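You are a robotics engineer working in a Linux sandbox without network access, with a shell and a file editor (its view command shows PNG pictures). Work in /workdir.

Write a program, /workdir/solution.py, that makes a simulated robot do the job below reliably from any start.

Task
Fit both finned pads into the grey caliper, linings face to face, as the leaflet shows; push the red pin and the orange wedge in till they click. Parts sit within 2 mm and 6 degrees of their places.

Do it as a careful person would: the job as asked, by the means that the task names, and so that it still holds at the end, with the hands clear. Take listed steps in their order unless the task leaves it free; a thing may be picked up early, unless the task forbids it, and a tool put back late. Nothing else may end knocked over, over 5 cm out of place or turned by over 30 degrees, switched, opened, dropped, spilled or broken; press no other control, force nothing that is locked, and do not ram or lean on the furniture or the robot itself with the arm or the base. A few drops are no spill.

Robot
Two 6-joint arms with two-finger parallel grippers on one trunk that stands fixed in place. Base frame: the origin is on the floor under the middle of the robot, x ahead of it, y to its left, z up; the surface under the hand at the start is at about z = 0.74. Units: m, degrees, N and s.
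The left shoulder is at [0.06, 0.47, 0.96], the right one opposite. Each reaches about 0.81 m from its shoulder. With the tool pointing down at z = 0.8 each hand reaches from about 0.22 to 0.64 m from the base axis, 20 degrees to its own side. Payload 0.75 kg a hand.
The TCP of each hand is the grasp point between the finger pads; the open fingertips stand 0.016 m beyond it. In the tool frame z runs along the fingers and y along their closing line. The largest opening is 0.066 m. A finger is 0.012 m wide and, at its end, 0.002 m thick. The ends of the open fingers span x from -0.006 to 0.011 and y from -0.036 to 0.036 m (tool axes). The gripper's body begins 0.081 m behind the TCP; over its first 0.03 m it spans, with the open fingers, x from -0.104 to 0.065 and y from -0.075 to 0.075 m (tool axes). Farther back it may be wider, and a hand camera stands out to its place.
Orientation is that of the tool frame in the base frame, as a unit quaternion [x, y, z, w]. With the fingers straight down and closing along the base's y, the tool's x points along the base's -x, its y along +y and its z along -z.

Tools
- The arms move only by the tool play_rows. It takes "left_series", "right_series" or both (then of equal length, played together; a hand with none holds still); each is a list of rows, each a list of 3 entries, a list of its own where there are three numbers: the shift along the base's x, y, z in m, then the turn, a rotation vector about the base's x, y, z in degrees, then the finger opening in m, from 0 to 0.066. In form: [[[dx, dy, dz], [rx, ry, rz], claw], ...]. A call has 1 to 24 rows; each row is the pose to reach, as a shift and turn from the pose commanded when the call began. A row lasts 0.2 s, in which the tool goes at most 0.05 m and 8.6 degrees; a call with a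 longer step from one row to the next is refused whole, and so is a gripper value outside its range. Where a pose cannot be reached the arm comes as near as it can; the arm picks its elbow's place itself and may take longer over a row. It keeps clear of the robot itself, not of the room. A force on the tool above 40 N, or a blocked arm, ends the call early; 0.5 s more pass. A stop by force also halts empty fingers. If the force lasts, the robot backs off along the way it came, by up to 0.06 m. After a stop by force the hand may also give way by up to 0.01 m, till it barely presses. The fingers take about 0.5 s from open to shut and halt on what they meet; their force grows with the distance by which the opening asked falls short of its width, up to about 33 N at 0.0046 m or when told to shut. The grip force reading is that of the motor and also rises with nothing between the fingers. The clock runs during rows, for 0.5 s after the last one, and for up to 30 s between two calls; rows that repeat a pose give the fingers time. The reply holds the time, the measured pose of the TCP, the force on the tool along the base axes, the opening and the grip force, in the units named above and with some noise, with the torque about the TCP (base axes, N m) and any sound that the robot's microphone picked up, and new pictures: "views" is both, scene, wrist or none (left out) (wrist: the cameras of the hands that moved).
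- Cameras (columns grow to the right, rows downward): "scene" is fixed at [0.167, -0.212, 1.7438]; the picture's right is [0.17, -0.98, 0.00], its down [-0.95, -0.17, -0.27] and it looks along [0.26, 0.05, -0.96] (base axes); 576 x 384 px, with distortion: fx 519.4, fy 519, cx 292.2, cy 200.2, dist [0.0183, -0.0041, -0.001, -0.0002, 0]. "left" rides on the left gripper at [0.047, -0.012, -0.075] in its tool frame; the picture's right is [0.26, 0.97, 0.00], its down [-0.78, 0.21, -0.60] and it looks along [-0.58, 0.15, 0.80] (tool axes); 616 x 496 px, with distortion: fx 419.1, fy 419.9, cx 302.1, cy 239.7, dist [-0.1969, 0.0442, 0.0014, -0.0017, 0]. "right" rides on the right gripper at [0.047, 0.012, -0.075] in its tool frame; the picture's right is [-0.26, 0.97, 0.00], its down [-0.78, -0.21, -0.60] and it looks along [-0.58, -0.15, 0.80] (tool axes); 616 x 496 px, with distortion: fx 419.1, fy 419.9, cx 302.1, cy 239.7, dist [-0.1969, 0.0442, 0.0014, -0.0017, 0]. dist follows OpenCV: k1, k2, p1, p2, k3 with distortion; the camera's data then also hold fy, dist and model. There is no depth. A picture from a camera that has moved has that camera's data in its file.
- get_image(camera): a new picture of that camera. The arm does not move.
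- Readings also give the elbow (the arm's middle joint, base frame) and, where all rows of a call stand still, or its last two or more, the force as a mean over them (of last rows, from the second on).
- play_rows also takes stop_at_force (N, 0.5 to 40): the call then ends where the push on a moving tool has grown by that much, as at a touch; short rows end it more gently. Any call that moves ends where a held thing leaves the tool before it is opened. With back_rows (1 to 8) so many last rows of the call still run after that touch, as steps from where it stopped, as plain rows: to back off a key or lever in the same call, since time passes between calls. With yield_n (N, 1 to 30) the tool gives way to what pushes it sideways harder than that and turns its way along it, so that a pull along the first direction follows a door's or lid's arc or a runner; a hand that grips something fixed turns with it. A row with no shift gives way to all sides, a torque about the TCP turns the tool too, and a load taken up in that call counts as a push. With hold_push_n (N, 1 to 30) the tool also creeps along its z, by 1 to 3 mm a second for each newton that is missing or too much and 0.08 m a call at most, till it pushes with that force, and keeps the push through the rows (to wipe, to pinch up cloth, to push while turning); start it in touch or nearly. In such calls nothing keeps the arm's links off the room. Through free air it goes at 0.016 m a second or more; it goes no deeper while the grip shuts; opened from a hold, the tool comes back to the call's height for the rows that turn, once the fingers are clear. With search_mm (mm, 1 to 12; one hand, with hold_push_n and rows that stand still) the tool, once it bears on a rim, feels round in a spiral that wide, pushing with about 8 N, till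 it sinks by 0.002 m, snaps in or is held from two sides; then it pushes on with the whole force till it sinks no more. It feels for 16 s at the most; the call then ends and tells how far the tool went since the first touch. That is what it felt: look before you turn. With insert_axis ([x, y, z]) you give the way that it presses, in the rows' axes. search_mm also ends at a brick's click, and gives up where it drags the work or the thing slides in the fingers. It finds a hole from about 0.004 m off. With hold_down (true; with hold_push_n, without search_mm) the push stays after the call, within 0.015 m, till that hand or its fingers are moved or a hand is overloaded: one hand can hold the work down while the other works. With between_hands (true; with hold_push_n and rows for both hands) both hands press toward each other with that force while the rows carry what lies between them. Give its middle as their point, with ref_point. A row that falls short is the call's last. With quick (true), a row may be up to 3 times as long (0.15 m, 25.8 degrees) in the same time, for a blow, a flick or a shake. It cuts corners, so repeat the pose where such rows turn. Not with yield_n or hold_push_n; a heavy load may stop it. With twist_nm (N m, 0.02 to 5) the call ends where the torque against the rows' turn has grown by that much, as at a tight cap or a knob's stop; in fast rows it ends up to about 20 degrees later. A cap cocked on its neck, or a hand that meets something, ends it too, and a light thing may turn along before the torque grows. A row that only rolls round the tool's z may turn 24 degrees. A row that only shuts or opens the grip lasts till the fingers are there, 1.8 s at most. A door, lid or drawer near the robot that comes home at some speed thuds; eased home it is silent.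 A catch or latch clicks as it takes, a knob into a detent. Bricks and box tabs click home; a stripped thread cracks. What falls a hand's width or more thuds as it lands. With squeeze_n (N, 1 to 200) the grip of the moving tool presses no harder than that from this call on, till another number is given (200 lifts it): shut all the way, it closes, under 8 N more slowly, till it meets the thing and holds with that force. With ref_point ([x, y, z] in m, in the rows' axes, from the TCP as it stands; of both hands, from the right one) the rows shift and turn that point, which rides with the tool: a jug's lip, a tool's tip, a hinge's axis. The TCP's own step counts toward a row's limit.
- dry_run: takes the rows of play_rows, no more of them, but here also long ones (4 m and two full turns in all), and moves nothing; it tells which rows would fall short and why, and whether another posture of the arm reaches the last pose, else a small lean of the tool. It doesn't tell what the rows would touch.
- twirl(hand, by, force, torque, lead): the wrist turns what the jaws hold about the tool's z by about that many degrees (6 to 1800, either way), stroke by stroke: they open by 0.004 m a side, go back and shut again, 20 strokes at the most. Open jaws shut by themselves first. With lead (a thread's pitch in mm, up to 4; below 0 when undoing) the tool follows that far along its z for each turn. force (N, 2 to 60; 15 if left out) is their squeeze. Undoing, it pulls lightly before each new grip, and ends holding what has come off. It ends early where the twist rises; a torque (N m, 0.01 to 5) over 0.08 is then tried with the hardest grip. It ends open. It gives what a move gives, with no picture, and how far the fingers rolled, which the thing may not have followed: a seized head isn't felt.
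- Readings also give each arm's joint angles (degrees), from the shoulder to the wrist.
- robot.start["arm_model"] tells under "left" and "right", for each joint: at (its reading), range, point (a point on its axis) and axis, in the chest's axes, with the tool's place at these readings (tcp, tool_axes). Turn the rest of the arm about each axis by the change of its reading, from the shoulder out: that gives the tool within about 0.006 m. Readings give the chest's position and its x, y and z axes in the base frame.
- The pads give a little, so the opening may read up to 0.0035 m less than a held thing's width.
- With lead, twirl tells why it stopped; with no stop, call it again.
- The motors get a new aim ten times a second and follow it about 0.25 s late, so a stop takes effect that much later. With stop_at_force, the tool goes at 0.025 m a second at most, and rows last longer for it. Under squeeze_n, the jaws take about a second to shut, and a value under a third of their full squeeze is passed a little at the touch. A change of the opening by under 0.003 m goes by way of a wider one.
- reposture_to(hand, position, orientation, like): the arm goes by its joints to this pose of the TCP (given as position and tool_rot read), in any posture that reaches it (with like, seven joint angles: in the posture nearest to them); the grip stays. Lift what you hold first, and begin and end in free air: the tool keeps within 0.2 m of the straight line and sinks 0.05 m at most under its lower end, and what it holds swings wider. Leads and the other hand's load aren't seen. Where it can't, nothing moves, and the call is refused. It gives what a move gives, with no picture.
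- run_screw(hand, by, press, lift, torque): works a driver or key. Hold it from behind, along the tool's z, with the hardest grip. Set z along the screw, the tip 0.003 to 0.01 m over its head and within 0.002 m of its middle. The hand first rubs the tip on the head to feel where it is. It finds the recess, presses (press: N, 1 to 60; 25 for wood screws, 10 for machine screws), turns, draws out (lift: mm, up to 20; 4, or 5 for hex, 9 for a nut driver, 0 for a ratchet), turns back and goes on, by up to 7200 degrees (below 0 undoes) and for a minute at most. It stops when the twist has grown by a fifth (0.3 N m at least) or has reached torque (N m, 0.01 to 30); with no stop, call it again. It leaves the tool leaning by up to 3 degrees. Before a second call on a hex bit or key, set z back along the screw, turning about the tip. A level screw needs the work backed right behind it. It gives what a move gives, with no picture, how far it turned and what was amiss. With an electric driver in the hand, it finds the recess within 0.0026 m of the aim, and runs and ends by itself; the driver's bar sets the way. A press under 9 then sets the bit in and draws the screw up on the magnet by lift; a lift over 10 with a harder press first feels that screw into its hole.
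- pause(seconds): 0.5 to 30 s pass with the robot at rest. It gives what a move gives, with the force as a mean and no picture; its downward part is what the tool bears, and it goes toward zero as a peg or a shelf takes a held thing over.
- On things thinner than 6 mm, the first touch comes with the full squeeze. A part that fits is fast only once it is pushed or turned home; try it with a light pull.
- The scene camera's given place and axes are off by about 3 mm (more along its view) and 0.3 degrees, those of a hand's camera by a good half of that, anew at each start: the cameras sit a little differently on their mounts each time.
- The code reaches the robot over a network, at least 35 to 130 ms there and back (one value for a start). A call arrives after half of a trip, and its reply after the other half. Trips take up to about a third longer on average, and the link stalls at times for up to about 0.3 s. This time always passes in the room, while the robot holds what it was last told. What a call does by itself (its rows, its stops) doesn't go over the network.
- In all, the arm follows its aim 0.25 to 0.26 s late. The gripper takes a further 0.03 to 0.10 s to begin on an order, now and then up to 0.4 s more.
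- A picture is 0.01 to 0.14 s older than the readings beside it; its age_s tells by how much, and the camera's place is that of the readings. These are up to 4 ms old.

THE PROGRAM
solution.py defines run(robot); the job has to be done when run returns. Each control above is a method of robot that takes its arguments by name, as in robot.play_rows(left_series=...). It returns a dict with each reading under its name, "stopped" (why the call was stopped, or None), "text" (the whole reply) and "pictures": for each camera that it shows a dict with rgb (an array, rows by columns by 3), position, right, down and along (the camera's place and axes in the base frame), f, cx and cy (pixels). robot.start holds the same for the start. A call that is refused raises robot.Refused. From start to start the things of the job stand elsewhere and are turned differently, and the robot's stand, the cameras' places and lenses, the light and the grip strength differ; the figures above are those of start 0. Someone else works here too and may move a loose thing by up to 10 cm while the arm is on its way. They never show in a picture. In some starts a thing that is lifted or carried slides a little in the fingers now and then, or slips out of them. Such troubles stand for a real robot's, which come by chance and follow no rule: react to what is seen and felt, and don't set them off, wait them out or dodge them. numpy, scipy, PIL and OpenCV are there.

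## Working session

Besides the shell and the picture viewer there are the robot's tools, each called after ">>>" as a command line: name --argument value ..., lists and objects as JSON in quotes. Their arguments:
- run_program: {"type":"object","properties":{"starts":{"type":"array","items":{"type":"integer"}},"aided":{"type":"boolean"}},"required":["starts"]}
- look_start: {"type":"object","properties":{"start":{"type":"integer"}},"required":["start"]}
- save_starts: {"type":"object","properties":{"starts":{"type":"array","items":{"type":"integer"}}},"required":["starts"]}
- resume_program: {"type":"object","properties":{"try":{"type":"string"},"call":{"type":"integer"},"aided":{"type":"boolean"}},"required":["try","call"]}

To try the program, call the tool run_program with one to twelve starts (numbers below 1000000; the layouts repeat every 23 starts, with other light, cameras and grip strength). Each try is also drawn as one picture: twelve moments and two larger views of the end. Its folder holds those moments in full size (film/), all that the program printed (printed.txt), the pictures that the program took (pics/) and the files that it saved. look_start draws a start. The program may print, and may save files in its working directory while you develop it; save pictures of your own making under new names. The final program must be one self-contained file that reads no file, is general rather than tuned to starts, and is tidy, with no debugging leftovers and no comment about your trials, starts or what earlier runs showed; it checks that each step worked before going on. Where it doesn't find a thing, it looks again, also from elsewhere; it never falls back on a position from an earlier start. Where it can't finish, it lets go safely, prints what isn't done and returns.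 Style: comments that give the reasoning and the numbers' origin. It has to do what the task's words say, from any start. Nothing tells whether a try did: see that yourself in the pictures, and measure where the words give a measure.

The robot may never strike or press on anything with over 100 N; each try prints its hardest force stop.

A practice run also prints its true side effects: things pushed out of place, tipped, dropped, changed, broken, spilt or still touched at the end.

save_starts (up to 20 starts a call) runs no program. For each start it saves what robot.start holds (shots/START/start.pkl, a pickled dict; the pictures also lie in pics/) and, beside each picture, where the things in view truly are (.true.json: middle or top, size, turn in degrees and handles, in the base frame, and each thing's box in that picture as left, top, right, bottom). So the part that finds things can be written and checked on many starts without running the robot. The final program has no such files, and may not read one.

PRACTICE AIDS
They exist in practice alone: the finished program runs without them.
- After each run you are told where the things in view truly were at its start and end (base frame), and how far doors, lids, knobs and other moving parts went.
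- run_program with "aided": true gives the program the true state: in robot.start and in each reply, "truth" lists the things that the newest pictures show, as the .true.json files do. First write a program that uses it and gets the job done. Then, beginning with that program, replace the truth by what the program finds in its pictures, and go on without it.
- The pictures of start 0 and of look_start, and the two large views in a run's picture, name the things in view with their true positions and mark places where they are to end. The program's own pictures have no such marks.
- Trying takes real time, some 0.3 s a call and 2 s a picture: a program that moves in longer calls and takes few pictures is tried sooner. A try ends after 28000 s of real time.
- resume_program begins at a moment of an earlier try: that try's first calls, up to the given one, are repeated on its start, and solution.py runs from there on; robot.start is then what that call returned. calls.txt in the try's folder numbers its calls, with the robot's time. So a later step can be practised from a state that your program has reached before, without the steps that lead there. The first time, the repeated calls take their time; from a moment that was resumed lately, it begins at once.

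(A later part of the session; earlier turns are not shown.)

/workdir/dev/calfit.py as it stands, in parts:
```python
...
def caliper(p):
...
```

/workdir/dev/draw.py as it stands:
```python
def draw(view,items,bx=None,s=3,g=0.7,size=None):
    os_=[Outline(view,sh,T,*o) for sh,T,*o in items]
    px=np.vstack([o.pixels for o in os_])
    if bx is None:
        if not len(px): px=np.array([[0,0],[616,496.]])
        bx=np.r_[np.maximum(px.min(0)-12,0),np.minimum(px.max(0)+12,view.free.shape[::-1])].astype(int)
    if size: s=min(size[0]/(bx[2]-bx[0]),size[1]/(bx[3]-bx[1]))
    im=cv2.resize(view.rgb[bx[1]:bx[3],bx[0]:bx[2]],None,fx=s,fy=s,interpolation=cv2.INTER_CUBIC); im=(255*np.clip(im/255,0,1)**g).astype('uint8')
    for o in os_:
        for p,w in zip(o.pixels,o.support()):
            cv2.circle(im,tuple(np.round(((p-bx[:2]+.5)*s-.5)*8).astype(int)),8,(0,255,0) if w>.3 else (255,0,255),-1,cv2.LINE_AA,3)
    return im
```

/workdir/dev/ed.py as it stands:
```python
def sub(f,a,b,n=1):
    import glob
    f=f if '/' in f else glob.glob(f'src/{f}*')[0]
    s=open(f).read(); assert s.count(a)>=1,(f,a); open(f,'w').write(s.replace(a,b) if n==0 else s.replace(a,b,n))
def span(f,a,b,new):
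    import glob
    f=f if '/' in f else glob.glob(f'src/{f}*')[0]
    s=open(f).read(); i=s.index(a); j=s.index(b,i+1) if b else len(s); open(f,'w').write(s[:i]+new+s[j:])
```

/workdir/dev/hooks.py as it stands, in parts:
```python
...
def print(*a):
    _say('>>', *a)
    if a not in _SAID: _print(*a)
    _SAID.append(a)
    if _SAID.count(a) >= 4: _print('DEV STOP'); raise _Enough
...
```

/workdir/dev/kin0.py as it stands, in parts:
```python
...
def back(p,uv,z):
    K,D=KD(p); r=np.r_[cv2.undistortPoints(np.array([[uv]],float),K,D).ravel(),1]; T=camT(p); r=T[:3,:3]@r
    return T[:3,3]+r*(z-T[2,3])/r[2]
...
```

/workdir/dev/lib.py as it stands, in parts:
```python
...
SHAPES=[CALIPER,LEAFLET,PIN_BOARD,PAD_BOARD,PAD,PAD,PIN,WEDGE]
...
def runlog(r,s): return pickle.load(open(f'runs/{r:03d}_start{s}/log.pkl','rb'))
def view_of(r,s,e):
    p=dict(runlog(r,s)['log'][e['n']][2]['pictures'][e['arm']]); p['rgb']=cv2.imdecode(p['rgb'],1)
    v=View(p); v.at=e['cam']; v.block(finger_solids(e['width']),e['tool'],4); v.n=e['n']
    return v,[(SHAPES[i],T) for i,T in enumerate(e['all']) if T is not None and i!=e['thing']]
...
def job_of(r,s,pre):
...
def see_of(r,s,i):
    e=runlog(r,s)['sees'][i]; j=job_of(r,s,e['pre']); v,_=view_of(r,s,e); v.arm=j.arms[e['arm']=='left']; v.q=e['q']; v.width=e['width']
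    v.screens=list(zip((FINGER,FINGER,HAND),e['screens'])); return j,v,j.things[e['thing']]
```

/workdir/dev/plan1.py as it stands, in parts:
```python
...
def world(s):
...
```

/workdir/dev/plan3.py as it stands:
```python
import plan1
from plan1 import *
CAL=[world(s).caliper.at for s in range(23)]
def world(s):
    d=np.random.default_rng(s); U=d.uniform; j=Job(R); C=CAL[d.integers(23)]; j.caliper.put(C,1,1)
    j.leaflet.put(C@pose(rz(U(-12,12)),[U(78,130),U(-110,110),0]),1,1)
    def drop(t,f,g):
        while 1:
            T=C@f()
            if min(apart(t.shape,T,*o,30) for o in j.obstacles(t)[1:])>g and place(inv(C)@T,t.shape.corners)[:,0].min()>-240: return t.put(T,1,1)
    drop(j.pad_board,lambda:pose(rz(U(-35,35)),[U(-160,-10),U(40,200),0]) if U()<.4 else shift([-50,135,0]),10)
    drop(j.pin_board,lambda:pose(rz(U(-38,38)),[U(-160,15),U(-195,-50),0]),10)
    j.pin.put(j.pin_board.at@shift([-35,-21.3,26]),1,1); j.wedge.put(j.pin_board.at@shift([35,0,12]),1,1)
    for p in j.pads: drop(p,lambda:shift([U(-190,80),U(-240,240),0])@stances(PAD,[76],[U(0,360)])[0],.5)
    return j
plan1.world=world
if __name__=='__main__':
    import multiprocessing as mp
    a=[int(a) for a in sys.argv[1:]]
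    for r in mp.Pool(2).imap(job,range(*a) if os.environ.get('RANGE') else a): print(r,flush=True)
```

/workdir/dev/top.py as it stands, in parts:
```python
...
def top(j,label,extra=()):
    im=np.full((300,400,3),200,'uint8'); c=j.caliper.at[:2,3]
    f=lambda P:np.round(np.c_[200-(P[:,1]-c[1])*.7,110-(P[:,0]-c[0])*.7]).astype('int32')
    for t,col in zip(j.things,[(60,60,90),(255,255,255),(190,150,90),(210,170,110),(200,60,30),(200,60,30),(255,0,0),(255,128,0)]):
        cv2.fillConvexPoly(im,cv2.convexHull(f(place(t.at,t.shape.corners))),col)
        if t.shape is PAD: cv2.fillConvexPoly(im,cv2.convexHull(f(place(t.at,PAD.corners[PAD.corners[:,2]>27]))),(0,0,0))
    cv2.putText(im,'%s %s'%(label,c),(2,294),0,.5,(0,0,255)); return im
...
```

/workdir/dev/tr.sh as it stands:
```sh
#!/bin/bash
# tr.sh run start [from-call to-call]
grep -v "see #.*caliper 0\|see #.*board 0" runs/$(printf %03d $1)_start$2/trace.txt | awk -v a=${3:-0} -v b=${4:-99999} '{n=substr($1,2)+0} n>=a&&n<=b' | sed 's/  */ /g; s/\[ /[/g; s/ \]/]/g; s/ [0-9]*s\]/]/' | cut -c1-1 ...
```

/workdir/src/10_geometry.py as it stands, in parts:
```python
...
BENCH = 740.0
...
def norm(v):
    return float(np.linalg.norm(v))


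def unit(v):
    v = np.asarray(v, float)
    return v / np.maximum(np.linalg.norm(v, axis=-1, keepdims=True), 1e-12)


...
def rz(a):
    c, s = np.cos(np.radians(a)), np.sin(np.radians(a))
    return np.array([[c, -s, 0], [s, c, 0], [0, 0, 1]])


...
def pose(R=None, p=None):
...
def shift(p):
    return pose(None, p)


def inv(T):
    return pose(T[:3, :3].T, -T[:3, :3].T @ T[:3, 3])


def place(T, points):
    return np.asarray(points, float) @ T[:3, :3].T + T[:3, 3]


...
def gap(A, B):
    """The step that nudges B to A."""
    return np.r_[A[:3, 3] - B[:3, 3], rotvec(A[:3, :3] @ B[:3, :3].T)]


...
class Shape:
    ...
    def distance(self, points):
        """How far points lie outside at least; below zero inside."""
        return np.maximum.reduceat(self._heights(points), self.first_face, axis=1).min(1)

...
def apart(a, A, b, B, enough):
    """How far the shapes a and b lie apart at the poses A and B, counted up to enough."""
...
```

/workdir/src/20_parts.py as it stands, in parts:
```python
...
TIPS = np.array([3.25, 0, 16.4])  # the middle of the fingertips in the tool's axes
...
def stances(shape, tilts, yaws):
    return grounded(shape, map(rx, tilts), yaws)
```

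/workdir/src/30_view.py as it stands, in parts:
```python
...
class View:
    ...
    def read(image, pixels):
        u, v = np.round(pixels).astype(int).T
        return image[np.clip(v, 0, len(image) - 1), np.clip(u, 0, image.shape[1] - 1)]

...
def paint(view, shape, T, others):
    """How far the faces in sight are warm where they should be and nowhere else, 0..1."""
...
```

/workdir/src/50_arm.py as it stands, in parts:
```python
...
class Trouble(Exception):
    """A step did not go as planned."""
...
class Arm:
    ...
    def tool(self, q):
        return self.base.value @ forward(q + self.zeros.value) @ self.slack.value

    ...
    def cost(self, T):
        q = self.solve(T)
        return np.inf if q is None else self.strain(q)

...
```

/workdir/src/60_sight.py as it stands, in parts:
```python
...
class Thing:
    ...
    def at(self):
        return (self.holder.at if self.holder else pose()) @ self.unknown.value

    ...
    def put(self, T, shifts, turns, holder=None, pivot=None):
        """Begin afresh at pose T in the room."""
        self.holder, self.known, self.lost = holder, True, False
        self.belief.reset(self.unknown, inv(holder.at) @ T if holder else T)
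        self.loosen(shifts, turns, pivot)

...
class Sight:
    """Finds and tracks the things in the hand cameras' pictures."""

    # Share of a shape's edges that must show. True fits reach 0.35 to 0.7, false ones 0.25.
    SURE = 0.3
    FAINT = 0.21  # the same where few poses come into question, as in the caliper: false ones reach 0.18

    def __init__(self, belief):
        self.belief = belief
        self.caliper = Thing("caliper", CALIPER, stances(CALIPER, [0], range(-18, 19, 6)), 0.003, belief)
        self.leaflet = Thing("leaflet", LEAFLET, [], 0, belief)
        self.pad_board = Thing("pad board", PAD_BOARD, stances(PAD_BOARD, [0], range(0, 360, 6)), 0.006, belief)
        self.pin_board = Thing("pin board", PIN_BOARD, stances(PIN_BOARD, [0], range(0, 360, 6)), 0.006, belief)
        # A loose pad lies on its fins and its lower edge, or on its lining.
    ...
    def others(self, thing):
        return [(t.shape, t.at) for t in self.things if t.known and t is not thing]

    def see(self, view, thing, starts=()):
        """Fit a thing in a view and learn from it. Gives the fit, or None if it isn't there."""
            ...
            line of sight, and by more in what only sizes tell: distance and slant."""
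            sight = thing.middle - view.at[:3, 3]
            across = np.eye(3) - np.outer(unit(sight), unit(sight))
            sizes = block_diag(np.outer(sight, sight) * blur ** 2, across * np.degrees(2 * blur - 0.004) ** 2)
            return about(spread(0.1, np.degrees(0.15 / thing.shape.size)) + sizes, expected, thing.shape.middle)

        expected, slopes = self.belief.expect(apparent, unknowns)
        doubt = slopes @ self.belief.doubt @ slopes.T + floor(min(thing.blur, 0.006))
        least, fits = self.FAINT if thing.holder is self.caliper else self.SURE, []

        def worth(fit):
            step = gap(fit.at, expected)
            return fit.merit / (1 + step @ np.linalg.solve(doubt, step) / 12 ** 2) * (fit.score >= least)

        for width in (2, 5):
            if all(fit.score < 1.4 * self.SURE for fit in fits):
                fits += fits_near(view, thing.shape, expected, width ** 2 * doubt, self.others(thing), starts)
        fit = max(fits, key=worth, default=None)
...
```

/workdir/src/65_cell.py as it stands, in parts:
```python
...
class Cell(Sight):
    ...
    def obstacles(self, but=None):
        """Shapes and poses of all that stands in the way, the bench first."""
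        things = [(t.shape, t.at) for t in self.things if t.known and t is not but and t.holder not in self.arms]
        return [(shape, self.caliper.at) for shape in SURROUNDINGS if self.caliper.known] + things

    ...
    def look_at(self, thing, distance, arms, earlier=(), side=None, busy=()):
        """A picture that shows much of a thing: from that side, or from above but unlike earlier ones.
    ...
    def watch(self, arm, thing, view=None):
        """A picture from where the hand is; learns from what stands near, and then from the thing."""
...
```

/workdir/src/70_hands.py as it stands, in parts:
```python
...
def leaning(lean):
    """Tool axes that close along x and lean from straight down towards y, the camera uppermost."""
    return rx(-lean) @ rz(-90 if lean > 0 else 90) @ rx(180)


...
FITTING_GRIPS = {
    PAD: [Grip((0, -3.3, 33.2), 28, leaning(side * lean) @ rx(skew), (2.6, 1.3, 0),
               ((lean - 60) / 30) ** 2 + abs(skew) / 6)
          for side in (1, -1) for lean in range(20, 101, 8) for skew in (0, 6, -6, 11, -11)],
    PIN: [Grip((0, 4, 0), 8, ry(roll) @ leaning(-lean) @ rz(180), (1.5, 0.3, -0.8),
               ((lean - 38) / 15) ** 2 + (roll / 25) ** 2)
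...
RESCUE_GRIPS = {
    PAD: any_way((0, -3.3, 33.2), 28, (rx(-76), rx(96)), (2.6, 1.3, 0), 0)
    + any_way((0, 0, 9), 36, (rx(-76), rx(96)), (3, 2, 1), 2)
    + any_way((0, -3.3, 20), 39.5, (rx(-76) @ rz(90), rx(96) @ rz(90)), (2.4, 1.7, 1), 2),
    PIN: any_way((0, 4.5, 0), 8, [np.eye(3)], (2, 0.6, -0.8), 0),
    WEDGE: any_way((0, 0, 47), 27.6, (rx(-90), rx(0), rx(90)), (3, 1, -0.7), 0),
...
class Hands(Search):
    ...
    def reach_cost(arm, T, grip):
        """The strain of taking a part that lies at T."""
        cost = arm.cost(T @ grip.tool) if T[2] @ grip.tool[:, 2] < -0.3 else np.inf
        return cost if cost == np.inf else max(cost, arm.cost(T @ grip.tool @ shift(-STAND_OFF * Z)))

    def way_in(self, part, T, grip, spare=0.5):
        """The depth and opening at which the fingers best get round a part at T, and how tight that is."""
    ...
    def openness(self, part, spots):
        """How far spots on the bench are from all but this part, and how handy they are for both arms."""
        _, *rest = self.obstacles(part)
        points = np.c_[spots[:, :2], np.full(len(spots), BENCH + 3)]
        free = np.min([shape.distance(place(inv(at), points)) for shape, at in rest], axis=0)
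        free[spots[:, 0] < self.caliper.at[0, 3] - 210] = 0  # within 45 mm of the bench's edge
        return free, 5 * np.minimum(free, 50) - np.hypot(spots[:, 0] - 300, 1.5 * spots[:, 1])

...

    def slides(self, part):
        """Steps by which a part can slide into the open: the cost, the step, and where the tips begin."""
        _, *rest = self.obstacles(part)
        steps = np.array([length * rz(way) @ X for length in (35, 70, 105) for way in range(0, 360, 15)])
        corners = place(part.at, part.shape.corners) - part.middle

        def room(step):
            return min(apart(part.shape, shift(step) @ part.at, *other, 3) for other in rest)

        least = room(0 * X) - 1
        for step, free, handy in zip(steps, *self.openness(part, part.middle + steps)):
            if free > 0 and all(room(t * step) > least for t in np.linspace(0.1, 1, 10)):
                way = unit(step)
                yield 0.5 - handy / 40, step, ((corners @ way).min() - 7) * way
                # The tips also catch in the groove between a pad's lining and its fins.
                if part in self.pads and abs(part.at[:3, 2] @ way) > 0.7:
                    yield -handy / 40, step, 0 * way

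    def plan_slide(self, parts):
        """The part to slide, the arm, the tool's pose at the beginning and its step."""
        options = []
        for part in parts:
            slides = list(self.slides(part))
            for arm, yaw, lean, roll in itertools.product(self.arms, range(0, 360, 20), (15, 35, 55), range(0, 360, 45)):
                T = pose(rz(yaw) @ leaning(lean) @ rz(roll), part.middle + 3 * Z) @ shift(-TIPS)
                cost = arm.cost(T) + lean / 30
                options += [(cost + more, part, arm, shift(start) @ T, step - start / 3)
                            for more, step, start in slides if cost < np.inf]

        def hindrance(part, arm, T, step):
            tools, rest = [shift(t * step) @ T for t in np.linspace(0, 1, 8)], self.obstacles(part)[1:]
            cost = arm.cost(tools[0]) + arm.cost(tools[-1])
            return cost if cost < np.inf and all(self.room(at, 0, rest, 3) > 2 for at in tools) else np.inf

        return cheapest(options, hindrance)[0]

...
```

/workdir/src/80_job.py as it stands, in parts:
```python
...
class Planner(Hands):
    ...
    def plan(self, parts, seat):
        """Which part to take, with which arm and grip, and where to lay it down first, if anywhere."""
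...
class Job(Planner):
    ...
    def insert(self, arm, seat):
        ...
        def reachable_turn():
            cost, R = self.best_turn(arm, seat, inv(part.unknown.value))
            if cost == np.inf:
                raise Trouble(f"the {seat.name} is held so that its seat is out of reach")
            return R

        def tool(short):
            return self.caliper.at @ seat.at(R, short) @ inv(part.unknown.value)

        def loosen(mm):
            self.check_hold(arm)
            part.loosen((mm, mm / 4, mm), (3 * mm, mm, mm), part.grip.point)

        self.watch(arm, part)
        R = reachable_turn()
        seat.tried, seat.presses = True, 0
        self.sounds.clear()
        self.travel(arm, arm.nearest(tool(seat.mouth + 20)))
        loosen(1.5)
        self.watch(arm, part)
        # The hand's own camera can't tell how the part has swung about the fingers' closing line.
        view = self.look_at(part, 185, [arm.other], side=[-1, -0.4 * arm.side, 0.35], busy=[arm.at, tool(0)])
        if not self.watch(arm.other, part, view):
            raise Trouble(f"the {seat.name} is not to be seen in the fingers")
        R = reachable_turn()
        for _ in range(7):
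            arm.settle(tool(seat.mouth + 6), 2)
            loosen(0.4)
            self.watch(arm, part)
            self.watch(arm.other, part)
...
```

```bash
cd /workdir && cat dev/resee.py; cat > dev/t1.py <<'EOF'
from lib import *
r,s=int(sys.argv[1]),int(sys.argv[2])
Sight.SURE0=Sight.SURE
for i,e in enumerate(runlog(r,s)['sees']):
    if e['score']==0 and e['thing']>=4:
        j,v,t=see_of(r,s,i)
        if not t.holder in j.arms: continue
        before=t.at
        src=open('src/60_sight.py').read().replace("if thing.holder is self.caliper else","if thing.holder else").replace('FAINT = 0.21','FAINT = 0.05')
        ns=dict(globals()); exec(src,ns); j.FAINT=.05
        f=ns['Sight'].see(j,v,t)
        M=shift(t.shape.middle)
        print(i,t.name,'%.2f paint %.2f n%d'%(f.score,paint(v,t.shape,f.at,j.others(t)),f.count) if f else None, gap(t.at@M,before@M).round(1))
EOF
python3 dev/t1.py 28 7
```

```text
# repeats logged sees with the present code; lists those that now end elsewhere
from lib import *
def one(a):
    r,s=a; o=[]; L=runlog(r,s); t0=time.time()
    for i,e in enumerate(L['sees']):
        if e['thing']<4: continue
        j,v,t=see_of(r,s,i); M=shift(t.shape.middle); T0=t.at; f=j.see(v,t)
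        g=gap(t.at@M,e['at']@M); sc=f.score if f else 0
        if norm(g[:3])>.7 or norm(g[3:])>2 or abs(sc-e['score'])>.06: o.append(f"{s}:{i} {t.name} {'held' if e['held'] else ''} {e['score']:.2f}->{sc:.2f} old {gap(e['at']@M,T0@M).round(1)} new {gap(t.at@M,T0@M).round(1)}")
    return '\n'.join(o)
if __name__=='__main__':
    import multiprocessing as mp
    for r in mp.Pool(2).imap(one,[(int(a),int(d.split('start')[1])) for a in sys.argv[1:] for d in glob.glob(f'runs/{int(a):03d}_*')]):
        if r: print(r)
108 pad 0.28 paint 1.00 n269 [ 0.1  0.3  0.3 -0.1 -0.1  0. ]
109 pad 0.28 paint 1.00 n269 [ 0.2  0.9 -0.1 -0.2 -0.6 -0. ]
127 pad 0.26 paint 1.00 n279 [-0.1  0.4  0.2 -0.9 -0.1  0.2]
128 pad 0.26 paint 1.00 n280 [-0.3  0.8  0.4 -1.9  0.2  0.3]
147 pad 0.26 paint 1.00 n272 [ 0.1  0.3  0.4 -0.3 -0.2  0.3]
148 pad 0.26 paint 1.00 n272 [ 0.2  0.1  0.1 -0.  -0.   0.7]
173 pad 0.24 paint 1.00 n221 [-0.  -0.1  0.2 -0.8 -0.   0.3]
174 pad 0.23 paint 1.00 n221 [-0.   0.2 -0.1 -1.3 -0.4  0.2]
182 pad 0.25 paint 1.00 n213 [-0.   0.2 -0.3 -0.4  0.1  0.1]
183 pad 0.25 paint 1.00 n213 [ 0.1  0.6 -0.6 -1.3 -0.6  0.1]
189 pad 0.28 paint 1.00 n254 [-0.   0.1 -0.  -0.  -0.1  0.2]
190 pad 0.29 paint 1.00 n255 [ 0.3  0.6 -0.5 -0.1 -0.6  0.2]
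192 pad 0.25 paint 1.00 n252 [-0.1  0.3 -0.6 -1.5 -0.2 -0. ]
193 pad 0.25 paint 1.00 n251 [-0.1  0.3 -0.6 -1.5 -0.2 -0. ]
201 pad 0.24 paint 1.00 n217 [ 0.  -0.1  0.2 -0.2 -0.1  0. ]
202 pad 0.24 paint 1.00 n216 [ 0.3  0.4 -0.2  0.6 -0.8  0.4]
204 pad 0.28 paint 1.00 n263 [ 0.3  0.9 -0.3  0.1 -0.4  0.3]
205 pad 0.30 paint 1.00 n255 [ 0.2  0.9 -0.5 -0.   0.2  0.3]
209 pad 0.30 paint 1.00 n267 [ 0.1  0.5  0.7 -0.2 -0.2  0.3]
210 pad 0.30 paint 1.00 n267 [ 0.3  0.7 -0.1  0.2 -0.5  0.1]
212 pad 0.23 paint 1.00 n239 [ 0.   0.6 -0.2 -0.6 -0.5 -0.3]
213 pad 0.23 paint 1.00 n238 [ 0.   0.6 -0.2 -0.6 -0.5 -0.3]
221 pad 0.27 paint 1.00 n227 [ 0.   0.1  0.1 -0.8 -0.1 -0.1]
222 pad 0.27 paint 1.00 n227 [ 0.2  0.2 -0.2 -1.9 -0.8 -0. ]
228 pad 0.29 paint 1.00 n267 [ 0.   0.1  0.1  0.  -0.1  0.1]
229 pad 0.29 paint 1.00 n269 [ 0.4  0.6 -0.3 -0.5 -0.9  0.1]
231 pad 0.26 paint 1.00 n255 [ 0.1  0.3 -0.2 -0.5 -0.3  0.5]
232 pad 0.26 paint 1.00 n255 [ 0.1  0.3 -0.2 -0.5 -0.3  0.5]
252 pad 0.25 paint 1.00 n272 [-0.1  0.3  0.1 -0.  -0.   0. ]
253 pad 0.25 paint 1.00 n272 [ 0.1  1.2 -0.7 -0.1 -0.7  0.2]
```

```bash
cd /workdir && python3 - <<'EOF'
exec(open('dev/ed.py').read())
span('80',"        view = self.look_at(part, 185, [arm.other], side","        R = reachable_turn()\n        for _ in range(7)",'''        # A pad shows best from its copper back.
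        views, y = [], np.sign(seat.point[1]) if part in self.pads else -arm.side
        while not (views and self.watch(arm.other, part, views[-1])):
            if len(views) == 3:
                raise Trouble(f"the {seat.name} is not to be seen in the fingers")
            views.append(self.look_at(part, 185, [arm.other], views, [-1, 0.4 * y, 0.35], [arm.at, tool(0)]))
''')
sub('60','''        least, fits = self.FAINT if thing.holder is self.caliper else self.SURE, []
''','''        confined = thing.holder is self.caliper or thing.holder and thing in self.pads
        least, fits = self.FAINT if confined else self.SURE, []
''')
EOF
cat dev/top.py; bash dev/tr.sh 28 80 185 230
```

```text
from plan3 import *
def top(j,label,extra=()):
    im=np.full((300,400,3),200,'uint8'); c=j.caliper.at[:2,3]
    f=lambda P:np.round(np.c_[200-(P[:,1]-c[1])*.7,110-(P[:,0]-c[0])*.7]).astype('int32')
    for t,col in zip(j.things,[(60,60,90),(255,255,255),(190,150,90),(210,170,110),(200,60,30),(200,60,30),(255,0,0),(255,128,0)]):
        cv2.fillConvexPoly(im,cv2.convexHull(f(place(t.at,t.shape.corners))),col)
        if t.shape is PAD: cv2.fillConvexPoly(im,cv2.convexHull(f(place(t.at,PAD.corners[PAD.corners[:,2]>27]))),(0,0,0))
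    cv2.putText(im,'%s %s'%(label,c),(2,294),0,.5,(0,0,255)); return im
if __name__=='__main__': out([top(world(int(s)),s) for s in sys.argv[1:]],4)
[185] insert right pin
[186] see #95 r pin 0.49 n20 [1.3 0.2 2. 3.2 0.1 -1.5]
[187] TEST drop pin [503. -13. 849.]
[189] >> Trouble: TEST: it left the tool 189.
[189] entered False nose [1.9 -61.9 2.3] tail [1.8 -61.9 2.2]
[190] >> Trouble: the right hand does not hold the pin.
[190] measure pin pin
[196] survey
[219] see #104 l wedge 0.48 n199 [-0.4 -0.5 -0.1 2.9 0.2 -0.1]
[219] see #105 r pin NOT SEEN 
[219] see #106 r pin NOT SEEN 
[219] see #107 l pin NOT SEEN 
[219] inspect pin
[223] see #112 r pin 0.47 n150 [-0.3 -0.1 0.1 -0.3 0.1 1.1]
[223] see #113 r pin 0.45 n133 [0.1 0.1 -0.4 0.3 0. -0.1]
[223] NO PLAN
[223] slide 
[223] >> Trouble: no hand can take the pin as it lies.
[223] inspect pin
[228] see #118 r pin 0.45 n150 [0.1 0.1 -0. -0.7 -0.1 -0.6]
[228] see #119 l pin 0.48 n153 [-0. 0. -0.3 -0.2 0. 0.1]
[228] NO PLAN
[228] slide 
[228] >> Trouble: no hand can take the pin as it lies.
[228] inspect pin
```

```bash
cd /workdir && cat > dev/t2.py <<'EOF'
from top import *
ims=[]
for s in (80,40):
    w=runlog(28,s)['extra']['worlds'][-1]; j=job_of(28,s,w['pre']); ims.append(cv2.resize(top(j,str(s)),None,fx=2,fy=2))
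    part=j.things[w['parts'][0]]; print(s,part.name,(inv(j.caliper.at)@part.at).round(2))
    for name,G in (('fit',FITTING_GRIPS),('rescue',RESCUE_GRIPS)):
      for arm in j.arms:
        ok=[g for g in G[part.shape] if j.reach_cost(arm,part.at,g)<np.inf]
        print(name,arm.name,'reach',len(ok),'of',len(G[part.shape]),'room',sum(j.way_in(part,part.at,g)[1]<np.inf for g in ok), 'room any',sum(j.way_in(part,part.at,g)[1]<np.inf for g in G[part.shape]))
    print('slides',[(round(c,1),st[:2].round()) for c,st,_ in j.slides(part)])
    e=[e for e in runlog(28,s)['sees'] if e['thing']==w['parts'][0]][-1]; v,o=view_of(28,s,e); ims.append(cv2.resize(np.clip(v.rgb,0,255).astype('uint8'),(745,600)))
out(ims,2)
EOF
python3 dev/t2.py
```

```text
80 pin [[  1.     0.01   0.     0.89]
 [ -0.01   1.     0.05 -93.72]
 [ -0.    -0.05   1.     5.24]
 [  0.     0.     0.     1.  ]]
fit right reach 16 of 35 room 0 room any 7
fit left reach 0 of 35 room 0 room any 7
rescue right reach 29 of 130 room 0 room any 13
rescue left reach 30 of 130 room 0 room any 13
slides [(np.float64(2.4), array([35.,  0.])), (np.float64(4.3), array([ -0., -35.])), (np.float64(3.3), array([  9., -34.])), (np.float64(2.5), array([ 18., -30.])), (np.float64(1.7), array([ 25., -25.])), (np.float64(1.1), array([ 30., -18.])), (np.float64(1.2), array([34., -9.])), (np.float64(2.9), array([70.,  0.])), (np.float64(4.7), array([ -0., -70.])), (np.float64(2.8), array([ 18., -68.])), (np.float64(1.0), array([ 35., -61.])), (np.float64(0.8), array([ 49., -49.])), (np.float64(1.0), array([ 61., -35.])), (np.float64(1.1), array([ 68., -18.])), (np.float64(5.7), array([105.,   0.])), (np.float64(4.9), array([  -0., -105.])), (np.float64(2.4), array([  27., -101.])), (np.float64(1.3), array([ 53., -91.])), (np.float64(2.2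), array([ 74., -74.])), (np.float64(4.1), array([ 91., -53.])), (np.float64(5.3), array([101., -27.]))]
40 wedge [[ -0.9    0.03   0.43  93.1 ]
 [ -0.43  -0.05  -0.9  -10.32]
 [ -0.01  -1.     0.05   0.32]
 [  0.     0.     0.     1.  ]]
fit right reach 0 of 154 room 0 room any 0
fit left reach 0 of 154 room 0 room any 0
rescue right reach 0 of 390 room 0 room any 1
rescue left reach 25 of 390 room 0 room any 1
slides [(np.float64(4.5), array([-9., 34.])), (np.float64(1.5), array([-18., -30.])), (np.float64(2.5), array([ -9., -34.])), (np.float64(3.6), array([ -0., -35.])), (np.float64(4.7), array([  9., -34.])), (np.float64(4.9), array([-18.,  68.])), (np.float64(-0.6), array([-49., -49.])), (np.float64(-0.2), array([-35., -61.])), (np.float64(0.7), array([-18., -68.])), (np.float64(2.9), array([ -0., -70.])), (np.float64(5.1), array([-27., 101.])), (np.float64(-1.1), array([-74., -74.])), (np.float64(-0.4), array([-53., -91.])), (np.float64(0.3), array([ -27., -101.])), (np.float64(1.8), array([  -0., -105.]))]
```

View /workdir/v/a.png

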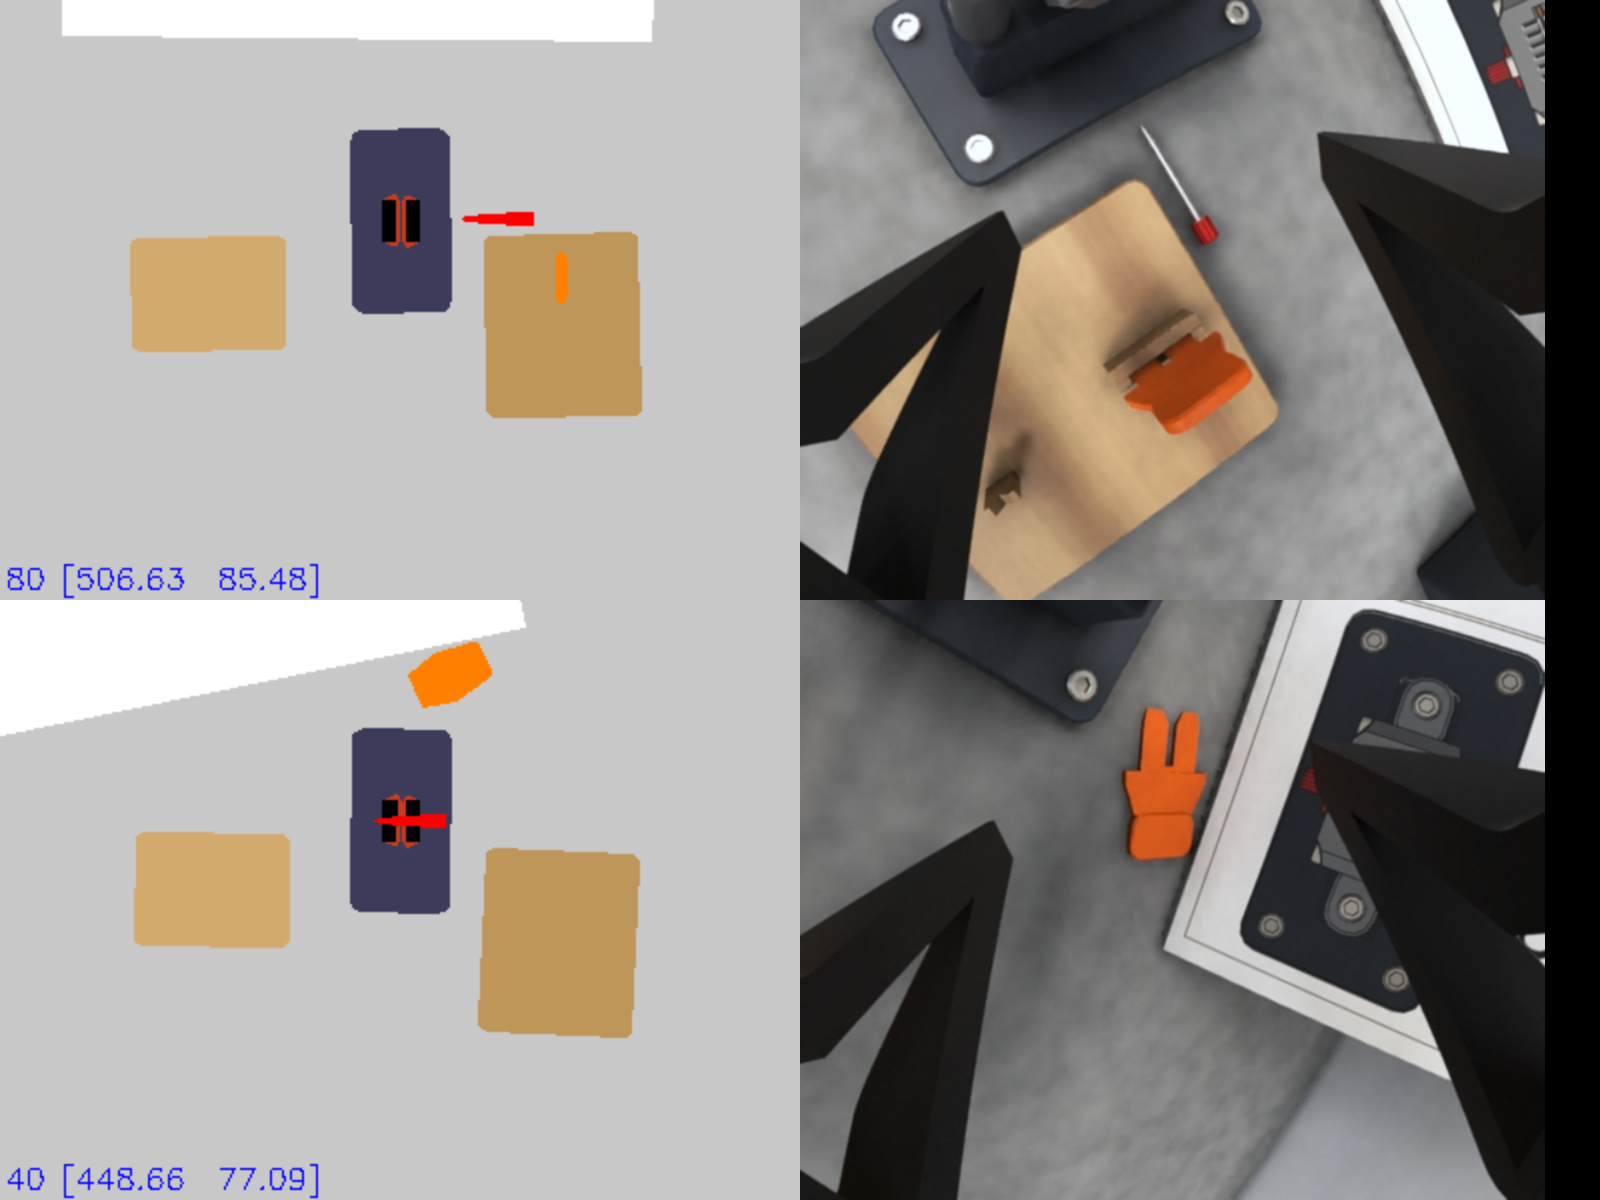

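```bash
cd /workdir && cat dev/plan3.py; cat > dev/drops.py <<'EOF'
# where dropped parts came to lie, relative to the caliper
from lib import *
for r in (26,28):
  for d in sorted(glob.glob(f'runs/{r:03d}_start*')):
    s=int(d.split('start')[1]); last=None
    for w in runlog(r,s)['extra'].get('worlds',[]):
        C=w['at'][0]; now=[None if T is None else place(inv(C)@T,SHAPES[i].middle) for i,T in enumerate(w['at'])]
        if last:
            for i in range(4,8):
                if now[i] is not None and i in w['parts'] and all(l is None or norm(l-now[i])>15 for l in last[4:]): print(r,s,['pad','pad','pin','wedge'][i-4],now[i].round())
        last=now
EOF
python3 dev/drops.py
```

```text
import plan1
from plan1 import *
CAL=[world(s).caliper.at for s in range(23)]
def world(s):
    d=np.random.default_rng(s); U=d.uniform; j=Job(R); C=CAL[d.integers(23)]; j.caliper.put(C,1,1)
    j.leaflet.put(C@pose(rz(U(-12,12)),[U(78,130),U(-110,110),0]),1,1)
    def drop(t,f,g):
        while 1:
            T=C@f()
            if min(apart(t.shape,T,*o,30) for o in j.obstacles(t)[1:])>g and place(inv(C)@T,t.shape.corners)[:,0].min()>-240: return t.put(T,1,1)
    drop(j.pad_board,lambda:pose(rz(U(-35,35)),[U(-160,-10),U(40,200),0]) if U()<.4 else shift([-50,135,0]),10)
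    drop(j.pin_board,lambda:pose(rz(U(-38,38)),[U(-160,15),U(-195,-50),0]),10)
    j.pin.put(j.pin_board.at@shift([-35,-21.3,26]),1,1); j.wedge.put(j.pin_board.at@shift([35,0,12]),1,1)
    for p in j.pads: drop(p,lambda:shift([U(-190,80),U(-240,240),0])@stances(PAD,[76],[U(0,360)])[0],.5)
    return j
plan1.world=world
if __name__=='__main__':
    import multiprocessing as mp
    a=[int(a) for a in sys.argv[1:]]
    for r in mp.Pool(2).imap(job,range(*a) if os.environ.get('RANGE') else a): print(r,flush=True)
28 1 pad [ 29. 146.   4.]
28 1 pad [ 47. 124.   4.]
28 1 pin [-142. -126.   15.]
28 1 wedge [ -87. -203.   39.]
28 1 wedge [ -87. -139.   40.]
28 2 pad [-141.   57.    3.]
28 2 pad [-138.   98.    3.]
28 2 pad [-55. 257.   3.]
28 2 pad [-229.   82.    4.]
28 2 pad [-163.  -23.    3.]
28 2 pin [ -25. -126.   26.]
28 2 pin [ -61. -154.   26.]
28 2 pin [  2. -47.   3.]
28 2 pin [-100.  -66.    4.]
28 20 pad [-149.  154.    4.]
28 20 pad [-128.  110.    4.]
28 20 pad [-115.  149.    4.]
28 20 wedge [ -45. -137.   39.]
28 20 wedge [  40. -159.   39.]
28 32 pin [ -6. -63.   1.]
28 32 pin [  18. -223.    2.]
28 32 pin [-190. -104.    3.]
28 32 wedge [  -4. -234.    2.]
28 40 pad [ 16. -88.   4.]
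28 40 pin [ -50. -133.   27.]
28 40 pin [-121. -108.   26.]
28 40 pin [ -3. -68.   1.]
28 40 pin [  12. -118.    3.]
28 40 wedge [ -81. -179.   39.]
28 40 wedge [ -51. -113.   39.]
28 40 wedge [105. -35.   2.]
28 7 pad [-127.   70.    4.]
28 7 pad [-152.   56.    4.]
28 7 pad [-10. -75.   5.]
28 7 pad [   1. -108.    5.]
28 7 pad [-10. -75.   5.]
28 7 pad [-183.   66.    5.]
28 7 pad [-104.   47.    5.]
28 77 pad [-80. -58.   3.]
28 80 pad [-201. -159.    4.]
28 80 pad [-185.  -86.    4.]
28 80 pin [  0. -68.   2.]
```

```bash
cd /workdir && cat dev/plan1.py; cat > dev/plan4.py <<'EOF'
# dropped parts at random spots: is there a grip or a slide?
import plan1
from plan1 import *
def dropped(n):
    d=np.random.default_rng(n); j=plan1.world(int(d.integers(23))); k=1+n%3; C=j.caliper.at
    for seat,p in list(zip(j.seats,j.parts))[:k]: p.put(C@seat.at(seat.turns[0]),1,1,j.caliper)
    part,seat=j.parts[k],j.seats[k]
    while 1:
        xy=d.normal([-10,-45 if k<3 else 0],[55,65])
        if xy[0]>130: continue
        T=C@shift([*xy,0])@pose(rz(d.uniform(0,360)))@part.stances[d.integers(len(part.stances))]
        for h in (0,7.6,11.6):
            S=shift(h*Z)@T; rest=j.obstacles(part)[1:]
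            if min(apart(part.shape,S,*o,3) for o in rest)>0 and (h==0 or min(o.distance(place(inv(a),[[*place(S,part.shape.middle)[:2],BENCH+h-1]]))[0] for o,a in rest)<0):
                part.put(S,1,1); return j,part,seat
def one(n):
    j,part,seat=dropped(n); t0=time.time(); p=j.plan([part],seat); r='relay' if p and p[3] is not None else 'direct' if p else 'slide' if j.plan_slide([part]) else 'NONE'
    return n,part.name,r,place(inv(j.caliper.at),part.middle).round(),j.caliper.at[:2,3],round(time.time()-t0)
if __name__=='__main__':
    import multiprocessing as mp, collections
    a=[int(a) for a in sys.argv[1:]]; c=collections.Counter()
    for r in mp.Pool(2).imap(one,range(*a) if os.environ.get('RANGE') else a):
        c[r[1:3]]+=1
        if r[2]=='NONE' or not os.environ.get('RANGE'): print(*r,flush=True)
    print(sorted(c.items()))
EOF
time RANGE=1 timeout 560 python3 dev/plan4.py 0 90
```

```text
from lib import *
class R: start=log(1)[0]['d']
def truth(s):
    th={}
    for f in glob.glob(f'shots/{s}/pics/*.true.json'):
        for t in json.load(open(f))['things']: th[(t['name'],tuple(t['centre']))]=t
    return list(th.values())
def world(s):
    j=Job(R); T=truth(s); g=lambda n:[t for t in T if t['name']==n]; c=lambda t:1000*np.array(t['centre'])
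    p=c(g('chain box')[0])+[125,310,0] if g('chain box') else c(g('bar end stopper')[0])+[100,-362,0] if g('bar end stopper') else c(g('pad board')[0])+[50,-135,0]
    j.caliper.put(shift([p[0],p[1],740]),1,1)
    for th,n in((j.pad_board,'pad board'),(j.pin_board,'pin board')):
        t=g(n)[0]; th.put(pose(rz(t['yaw']+90),[*c(t)[:2],740]),1,1)
    t=(g('brake leaflet') or [dict(centre={11:[.715,.1,0],16:[.71,-.11,0]}.get(s,[.69,-.03,0]),yaw=-90)])[0]
    j.leaflet.put(pose(rz(t['yaw']+90),[*c(t)[:2],740])@shift([-96.5,0,0]),1,1)
    j.pin.put(j.pin_board.at@shift([-35,-21.3,26]),1,1); j.wedge.put(j.pin_board.at@shift([35,0,12]),1,1)
    for pad,t in zip(j.pads,g('finned pad')):
        M=pose(rz(t['yaw']+90)@rx(t['tilt']),c(t))@shift(-PAD.middle); M[2,3]+=max(0,740-place(M,PAD.corners)[:,2].min()); pad.put(M,1,1)
    return j
def lean(g): return angle(g.tool[:3,2],-Z)
def job(s):
    j=world(s); o='%2d %s '%(s,j.caliper.at[:2,3]); loose=list(j.pads); t0=time.time()
    for seat,things in zip(j.seats,(loose,loose,[j.pin],[j.wedge])):
        try:
            for _ in range(5):
                p=j.plan(things,seat)
                if not p:
                    p=j.plan_slide([t for t in things if t.middle[2]<762])
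                    if not p: raise Trouble('nodrag')
                    p[0].put(shift(p[3])@p[0].at,1,1); o+='DRAG%s%s '%(p[1].name[0],p[3][:2].round()); continue
                th,arm,g,T=p; o+='%s%.0f/%.0f/%.0f(%.1f %.1f)'%(arm.name[0],g.width,lean(g),90-angle(g.axes[:,2],X),j.reach_cost(arm,th.at,g),j.way_in(th,th.at,g)[1]); o+='' if T is not None else 's%.1f'%j.best_turn(arm,seat,g.tool)[0]
                if T is None: break
                th.put(T,1,1); o+='>'
        except Trouble as e: o+='FAIL '+str(e)[:20]; th=things[0]
        th.put(j.caliper.at@seat.at(seat.turns[0]),1,1,j.caliper); things.remove(th); o+=' | '
    return (o+'%.0fs'%(time.time()-t0)).replace('s0.0','').replace('(0.0 0.0)','').replace('/-0','').replace('/0','').replace('r8/38(0.0 1.1)','.')
if __name__=='__main__':
    import multiprocessing as mp
    for r in mp.Pool(2).imap(job,[int(a) for a in sys.argv[1:]] or range(23)): print(r,flush=True)
19 pin NONE [ 45. -18.  11.] [500.  80.] 1
43 pin NONE [ 27. -83.   3.] [500.  80.] 6
46 pin NONE [ 57. -63.   3.] [500.  80.] 3
63 pad NONE [58. 24. 11.] [ 500. -120.] 2
65 wedge NONE [91. -6.  2.] [450.  30.] 1
85 pin NONE [-15. -20.  11.] [ 500. -120.] 7
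[(('pad', 'NONE'), 1), (('pad', 'direct'), 7), (('pad', 'relay'), 20), (('pad', 'slide'), 2), (('pin', 'NONE'), 4), (('pin', 'direct'), 13), (('pin', 'relay'), 9), (('pin', 'slide'), 4), (('wedge', 'NONE'), 1), (('wedge', 'direct'), 15), (('wedge', 'relay'), 6), (('wedge', 'slide'), 8)]
real	2m25.531s
user	4m41.585s
sys	0m0.141s
```

```bash
cd /workdir && python3 - <<'EOF'
exec(open('dev/ed.py').read())
span('70',"    def slides(self, part):","    def plan_slide",'''    def slides(self, part):
        """Steps by which a part can slide into the open: the cost, the step, and where the tips begin."""
        _, *rest = self.obstacles(part)
        steps = np.array([length * rz(way) @ X for length in (25, 60, 100) for way in range(0, 360, 15)])
        rim = (place(part.at, part.shape.probes) - part.middle) * [1, 1, 0]

        def room(step):
            return min(apart(part.shape, shift(step) @ part.at, *other, 3) for other in rest)

        least = room(0 * X) - 1
        for step, free, handy in zip(steps, *self.openness(part, part.middle + steps)):
            if free > 0 and all(room(t * step) > least for t in np.linspace(0.1, 1, 10)):
                way, aside = unit(step), np.cross(Z, unit(step))
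                # Pushed off its middle it mostly turns, which may also be enough.
                for share in (0, 0.7, -0.7):
                    off = share * np.abs(rim @ aside).max()
                    met = rim[np.abs(rim @ aside - off) < 7]
                    yield 0.5 + 6 * abs(share) - handy / 40, step, ((met @ way).min(initial=20) - 7) * way + off * aside
                # The tips also catch in the groove between a pad's lining and its fins.
                if part in self.pads and abs(part.at[:3, 2] @ way) > 0.7:
                    yield -handy / 40, step, 0 * way

''')
sub('70',"shift(start) @ T, step - start / 3)","shift(start) @ T, step + 7 * unit(step))")
sub('70',"(15, 35, 55), range(0, 360, 45))","(15, 35, 50, 65), range(0, 360, 45))")
EOF
cat > dev/t2.py <<'EOF'
from top import *
for s in (80,40):
    w=runlog(28,s)['extra']['worlds'][-1]; j=job_of(28,s,w['pre'])
    part=j.things[w['parts'][0]]; t0=time.time(); p=j.plan_slide([part]); print(s,p and (p[1].name,(inv(j.caliper.at)@p[2]@shift(TIPS)).round(2),p[3]),time.time()-t0)
EOF
python3 dev/t2.py; python3 dev/plan4.py 19 43 46 63 65 85
```

```text
80 [] 13.379257202148438
40 [] 4.696810960769653
19 pin NONE [ 45. -18.  11.] [500.  80.] 1
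43 pin slide [ 27. -83.   3.] [500.  80.] 2
46 pin slide [ 57. -63.   3.] [500.  80.] 10
63 pad NONE [58. 24. 11.] [ 500. -120.] 4
65 wedge NONE [91. -6.  2.] [450.  30.] 5
85 pin NONE [-15. -20.  11.] [ 500. -120.] 21
[(('pad', 'NONE'), 1), (('pin', 'NONE'), 2), (('pin', 'slide'), 2), (('wedge', 'NONE'), 1)]
```

```bash
cd /workdir && cat > dev/t2.py <<'EOF'
from top import *
import collections
for s in (80,40):
    w=runlog(28,s)['extra']['worlds'][-1]; j=job_of(28,s,w['pre'])
    part=j.things[w['parts'][0]]; rest=j.obstacles(part)[1:]; c=collections.Counter(); best=[]
    slides=list(j.slides(part))
    for arm,yaw,lean,roll in itertools.product(j.arms,range(0,360,20),(15,35,50,65),range(0,360,45)):
        T=pose(rz(yaw)@leaning(lean)@rz(roll),part.middle+3*Z)@shift(-TIPS)
        if arm.cost(T)==np.inf: continue
        rs=[j.room(T,0,[o],8) for o in rest]; c[arm.name,lean,int(np.argmin(rs)) if min(rs)<2 else 'free']+=1
        if min(rs)<-3: continue
        for m,step,start in slides:
            if norm(step)>30: continue
            tools=[shift(start+t*step)@T for t in (0,.5,1.2)]
            if max(map(arm.cost,tools))<np.inf:
                rs=np.array([[j.room(at,0,[o],8) for o in rest] for at in tools]); best.append((rs.min().round(1),np.unravel_index(rs.argmin(),rs.shape),arm.name,yaw,lean,roll,step.round(),start.round()))
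    print(s,c); 
    for b in sorted(best,key=lambda b:-b[0])[:5]: print(b)
EOF
python3 dev/t2.py | sed 's/np.int64//g; s/np.float64//g; s/array//g'
```

```text
80 Counter({('right', 35, 8): 34, ('right', 50, 8): 24, ('left', 35, 7): 18, ('left', 35, 2): 16, ('left', 50, 6): 12, ('left', 50, 2): 12, ('left', 15, 7): 10, ('left', 65, 6): 9, ('right', 65, 4): 8, ('right', 65, 8): 8, ('right', 50, 4): 7, ('left', 35, 6): 7, ('left', 65, 4): 6, ('left', 50, 7): 5, ('left', 15, 2): 5, ('right', 35, 2): 4, ('right', 65, 1): 4, ('left', 65, 0): 4, ('left', 50, 4): 4, ('left', 50, 8): 4, ('left', 15, 6): 3, ('left', 65, 5): 2, ('left', 35, 8): 2, ('left', 15, 0): 1, ('left', 35, 0): 1, ('left', 65, 2): 1})
((-1.2), ((0), (4)), 'right', 180, 50, 270, ([ 18., -18.,   0.]), ([-11.,  11.,  -0.]))
((-2.2), ((0), (4)), 'right', 100, 35, 270, ([  6., -24.,   0.]), ([-10.,   9.,   0.]))
((-2.3), ((1), (8)), 'right', 180, 50, 270, ([  6., -24.,   0.]), ([-10.,   9.,   0.]))
((-2.5), ((0), (8)), 'right', 180, 35, 135, ([ 18., -18.,   0.]), ([-11.,  11.,  -0.]))
((-2.5), ((0), (8)), 'right', 180, 35, 315, ([ 18., -18.,   0.]), ([-11.,  11.,  -0.]))
40 Counter({('left', 35, 0): 14, ('left', 35, 2): 14, ('left', 50, 3): 9, ('left', 50, 6): 8, ('right', 50, 2): 6, ('left', 35, 3): 5, ('left', 65, 3): 5, ('left', 50, 2): 4, ('left', 50, 0): 4, ('left', 65, 0): 4, ('left', 65, 6): 4, ('right', 65, 4): 3, ('left', 35, 6): 3, ('right', 65, 2): 2, ('left', 35, 7): 2, ('right', 50, 4): 1, ('right', 50, 6): 1, ('right', 65, 8): 1, ('left', 65, 4): 1})
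```

```bash
cd /workdir && bash dev/tr.sh 28 32 400 505 | cut -c1-110; bash dev/tr.sh 28 40 409 508 | cut -c1-110; cat dev/replay.py
```

```text
[401] insert right wedge
[402] see #179 r wedge 0.44 n108 [0.4 0.8 0.3 0.8 -1. -0.1]
[403] TEST drop wedge [403. -74. 857.]
[405] >> Trouble: TEST: it left the tool 405.
[406] >> Trouble: the right hand does not hold the wedge.
[406] measure wedge wedge
[413] survey
[435] see #188 l wedge NOT SEEN 
[435] see #189 r wedge 0.36 n129 [2.1 4.5 -2.6 -12. 5.1 0.3]
[435] inspect wedge
[439] >> Trouble: the wedge is not to be found.
[439] measure wedge wedge
[443] survey
[466] see #200 l wedge NOT SEEN 
[466] see #201 r wedge 0.37 n127 [1.5 3.8 -2.3 -11.6 5.6 0.1]
[466] inspect wedge
[471] >> Trouble: the wedge is not to be found.
[471] measure wedge wedge
[476] survey
[498] inspect wedge
[503] see #214 r wedge 0.53 n285 [-0.2 -0.8 0.8 1. 3.2 0.4]
[503] see #215 r wedge 0.36 n257 [0. 0.3 0.2 -0.7 -1.3 0.1]
[503] plan wedge [445. -154. 742.] right w28 lean 74 skew 0 0s
[503] take wedge right 
[505] see #217 r wedge 0.43 n273 [-0.2 0.1 0.1 0.1 0.1 -0.4]
[409] TEST drop wedge [452. 39. 936.]
[410] !! ['heard: thud']
[411] >> Trouble: TEST: it left the tool 411.
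[411] entered False nose [3.9 -25.7 63.8] tail [4. -25.9 63.8]
[412] >> Trouble: the right hand does not hold the wedge.
[412] measure wedge wedge
[416] survey
[438] see #213 l wedge NOT SEEN 
[438] see #214 l wedge 0.38 n125 [3. 4.8 -3.4 -19.5 -2.8 -2.9]
[438] inspect wedge
[442] >> Trouble: the wedge is not to be found.
[442] measure wedge wedge
[447] survey
[470] see #227 l wedge NOT SEEN 
[470] see #228 r wedge 0.32 n119 [2.6 -4. -3.8 21. -0.2 -1.]
[470] inspect wedge
[475] >> Trouble: the wedge is not to be found.
[475] measure wedge wedge
[480] survey
[502] inspect wedge
[508] see #243 r wedge 0.54 n342 [0.3 0.1 0. 0.5 -0.9 -0.6]
[508] see #244 l wedge 0.57 n347 [-0.2 -0. 0.1 -0.1 1.1 0.3]
[508] NO PLAN
[508] slide 
[508] >> Trouble: no hand can take the wedge as it lies.
[508] inspect wedge
# replay.py RUN START: feeds the logged replies to solution.py (with hooks); writes runs/(RUN+500)
import os,sys; os.environ['OMP_NUM_THREADS']=os.environ['OPENBLAS_NUM_THREADS']='1'
import pickle,cv2,runpy,cProfile,pstats
r,s=map(int,sys.argv[1:3]); L=pickle.load(open(f'runs/{r:03d}_start{s}/log.pkl','rb'))['log']
for _,_,d in L:
    for p in (d.get('pictures') or {}).values(): p['rgb']=cv2.imdecode(p['rgb'],1)
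G=runpy.run_path('solution.py'); o=f'runs/{r+500}_start{s}'; os.makedirs(o,exist_ok=True); os.chdir(o)
class R:
    start=L[0][2]; i=0
    class Refused(Exception): pass
    def __getattr__(self,name):
        def f(**k):
            R.i+=1
            if R.i>=len(L) or L[R.i][0]!=name or k.get('views')!=L[R.i][1].get('views'): print('diverged at',R.i); raise G['_Enough']
            return L[R.i][2]
        return f
cProfile.run("G['run'](R())",'/tmp/prof')
import resource; print('peak MB', resource.getrusage(resource.RUSAGE_SELF).ru_maxrss//1024, 'of which log pictures', sum(p['rgb'].nbytes if p['rgb'].ndim==3 else 916608 for _,_,d in L for p in (d.get('pictures') or {}).values())>>20)
```

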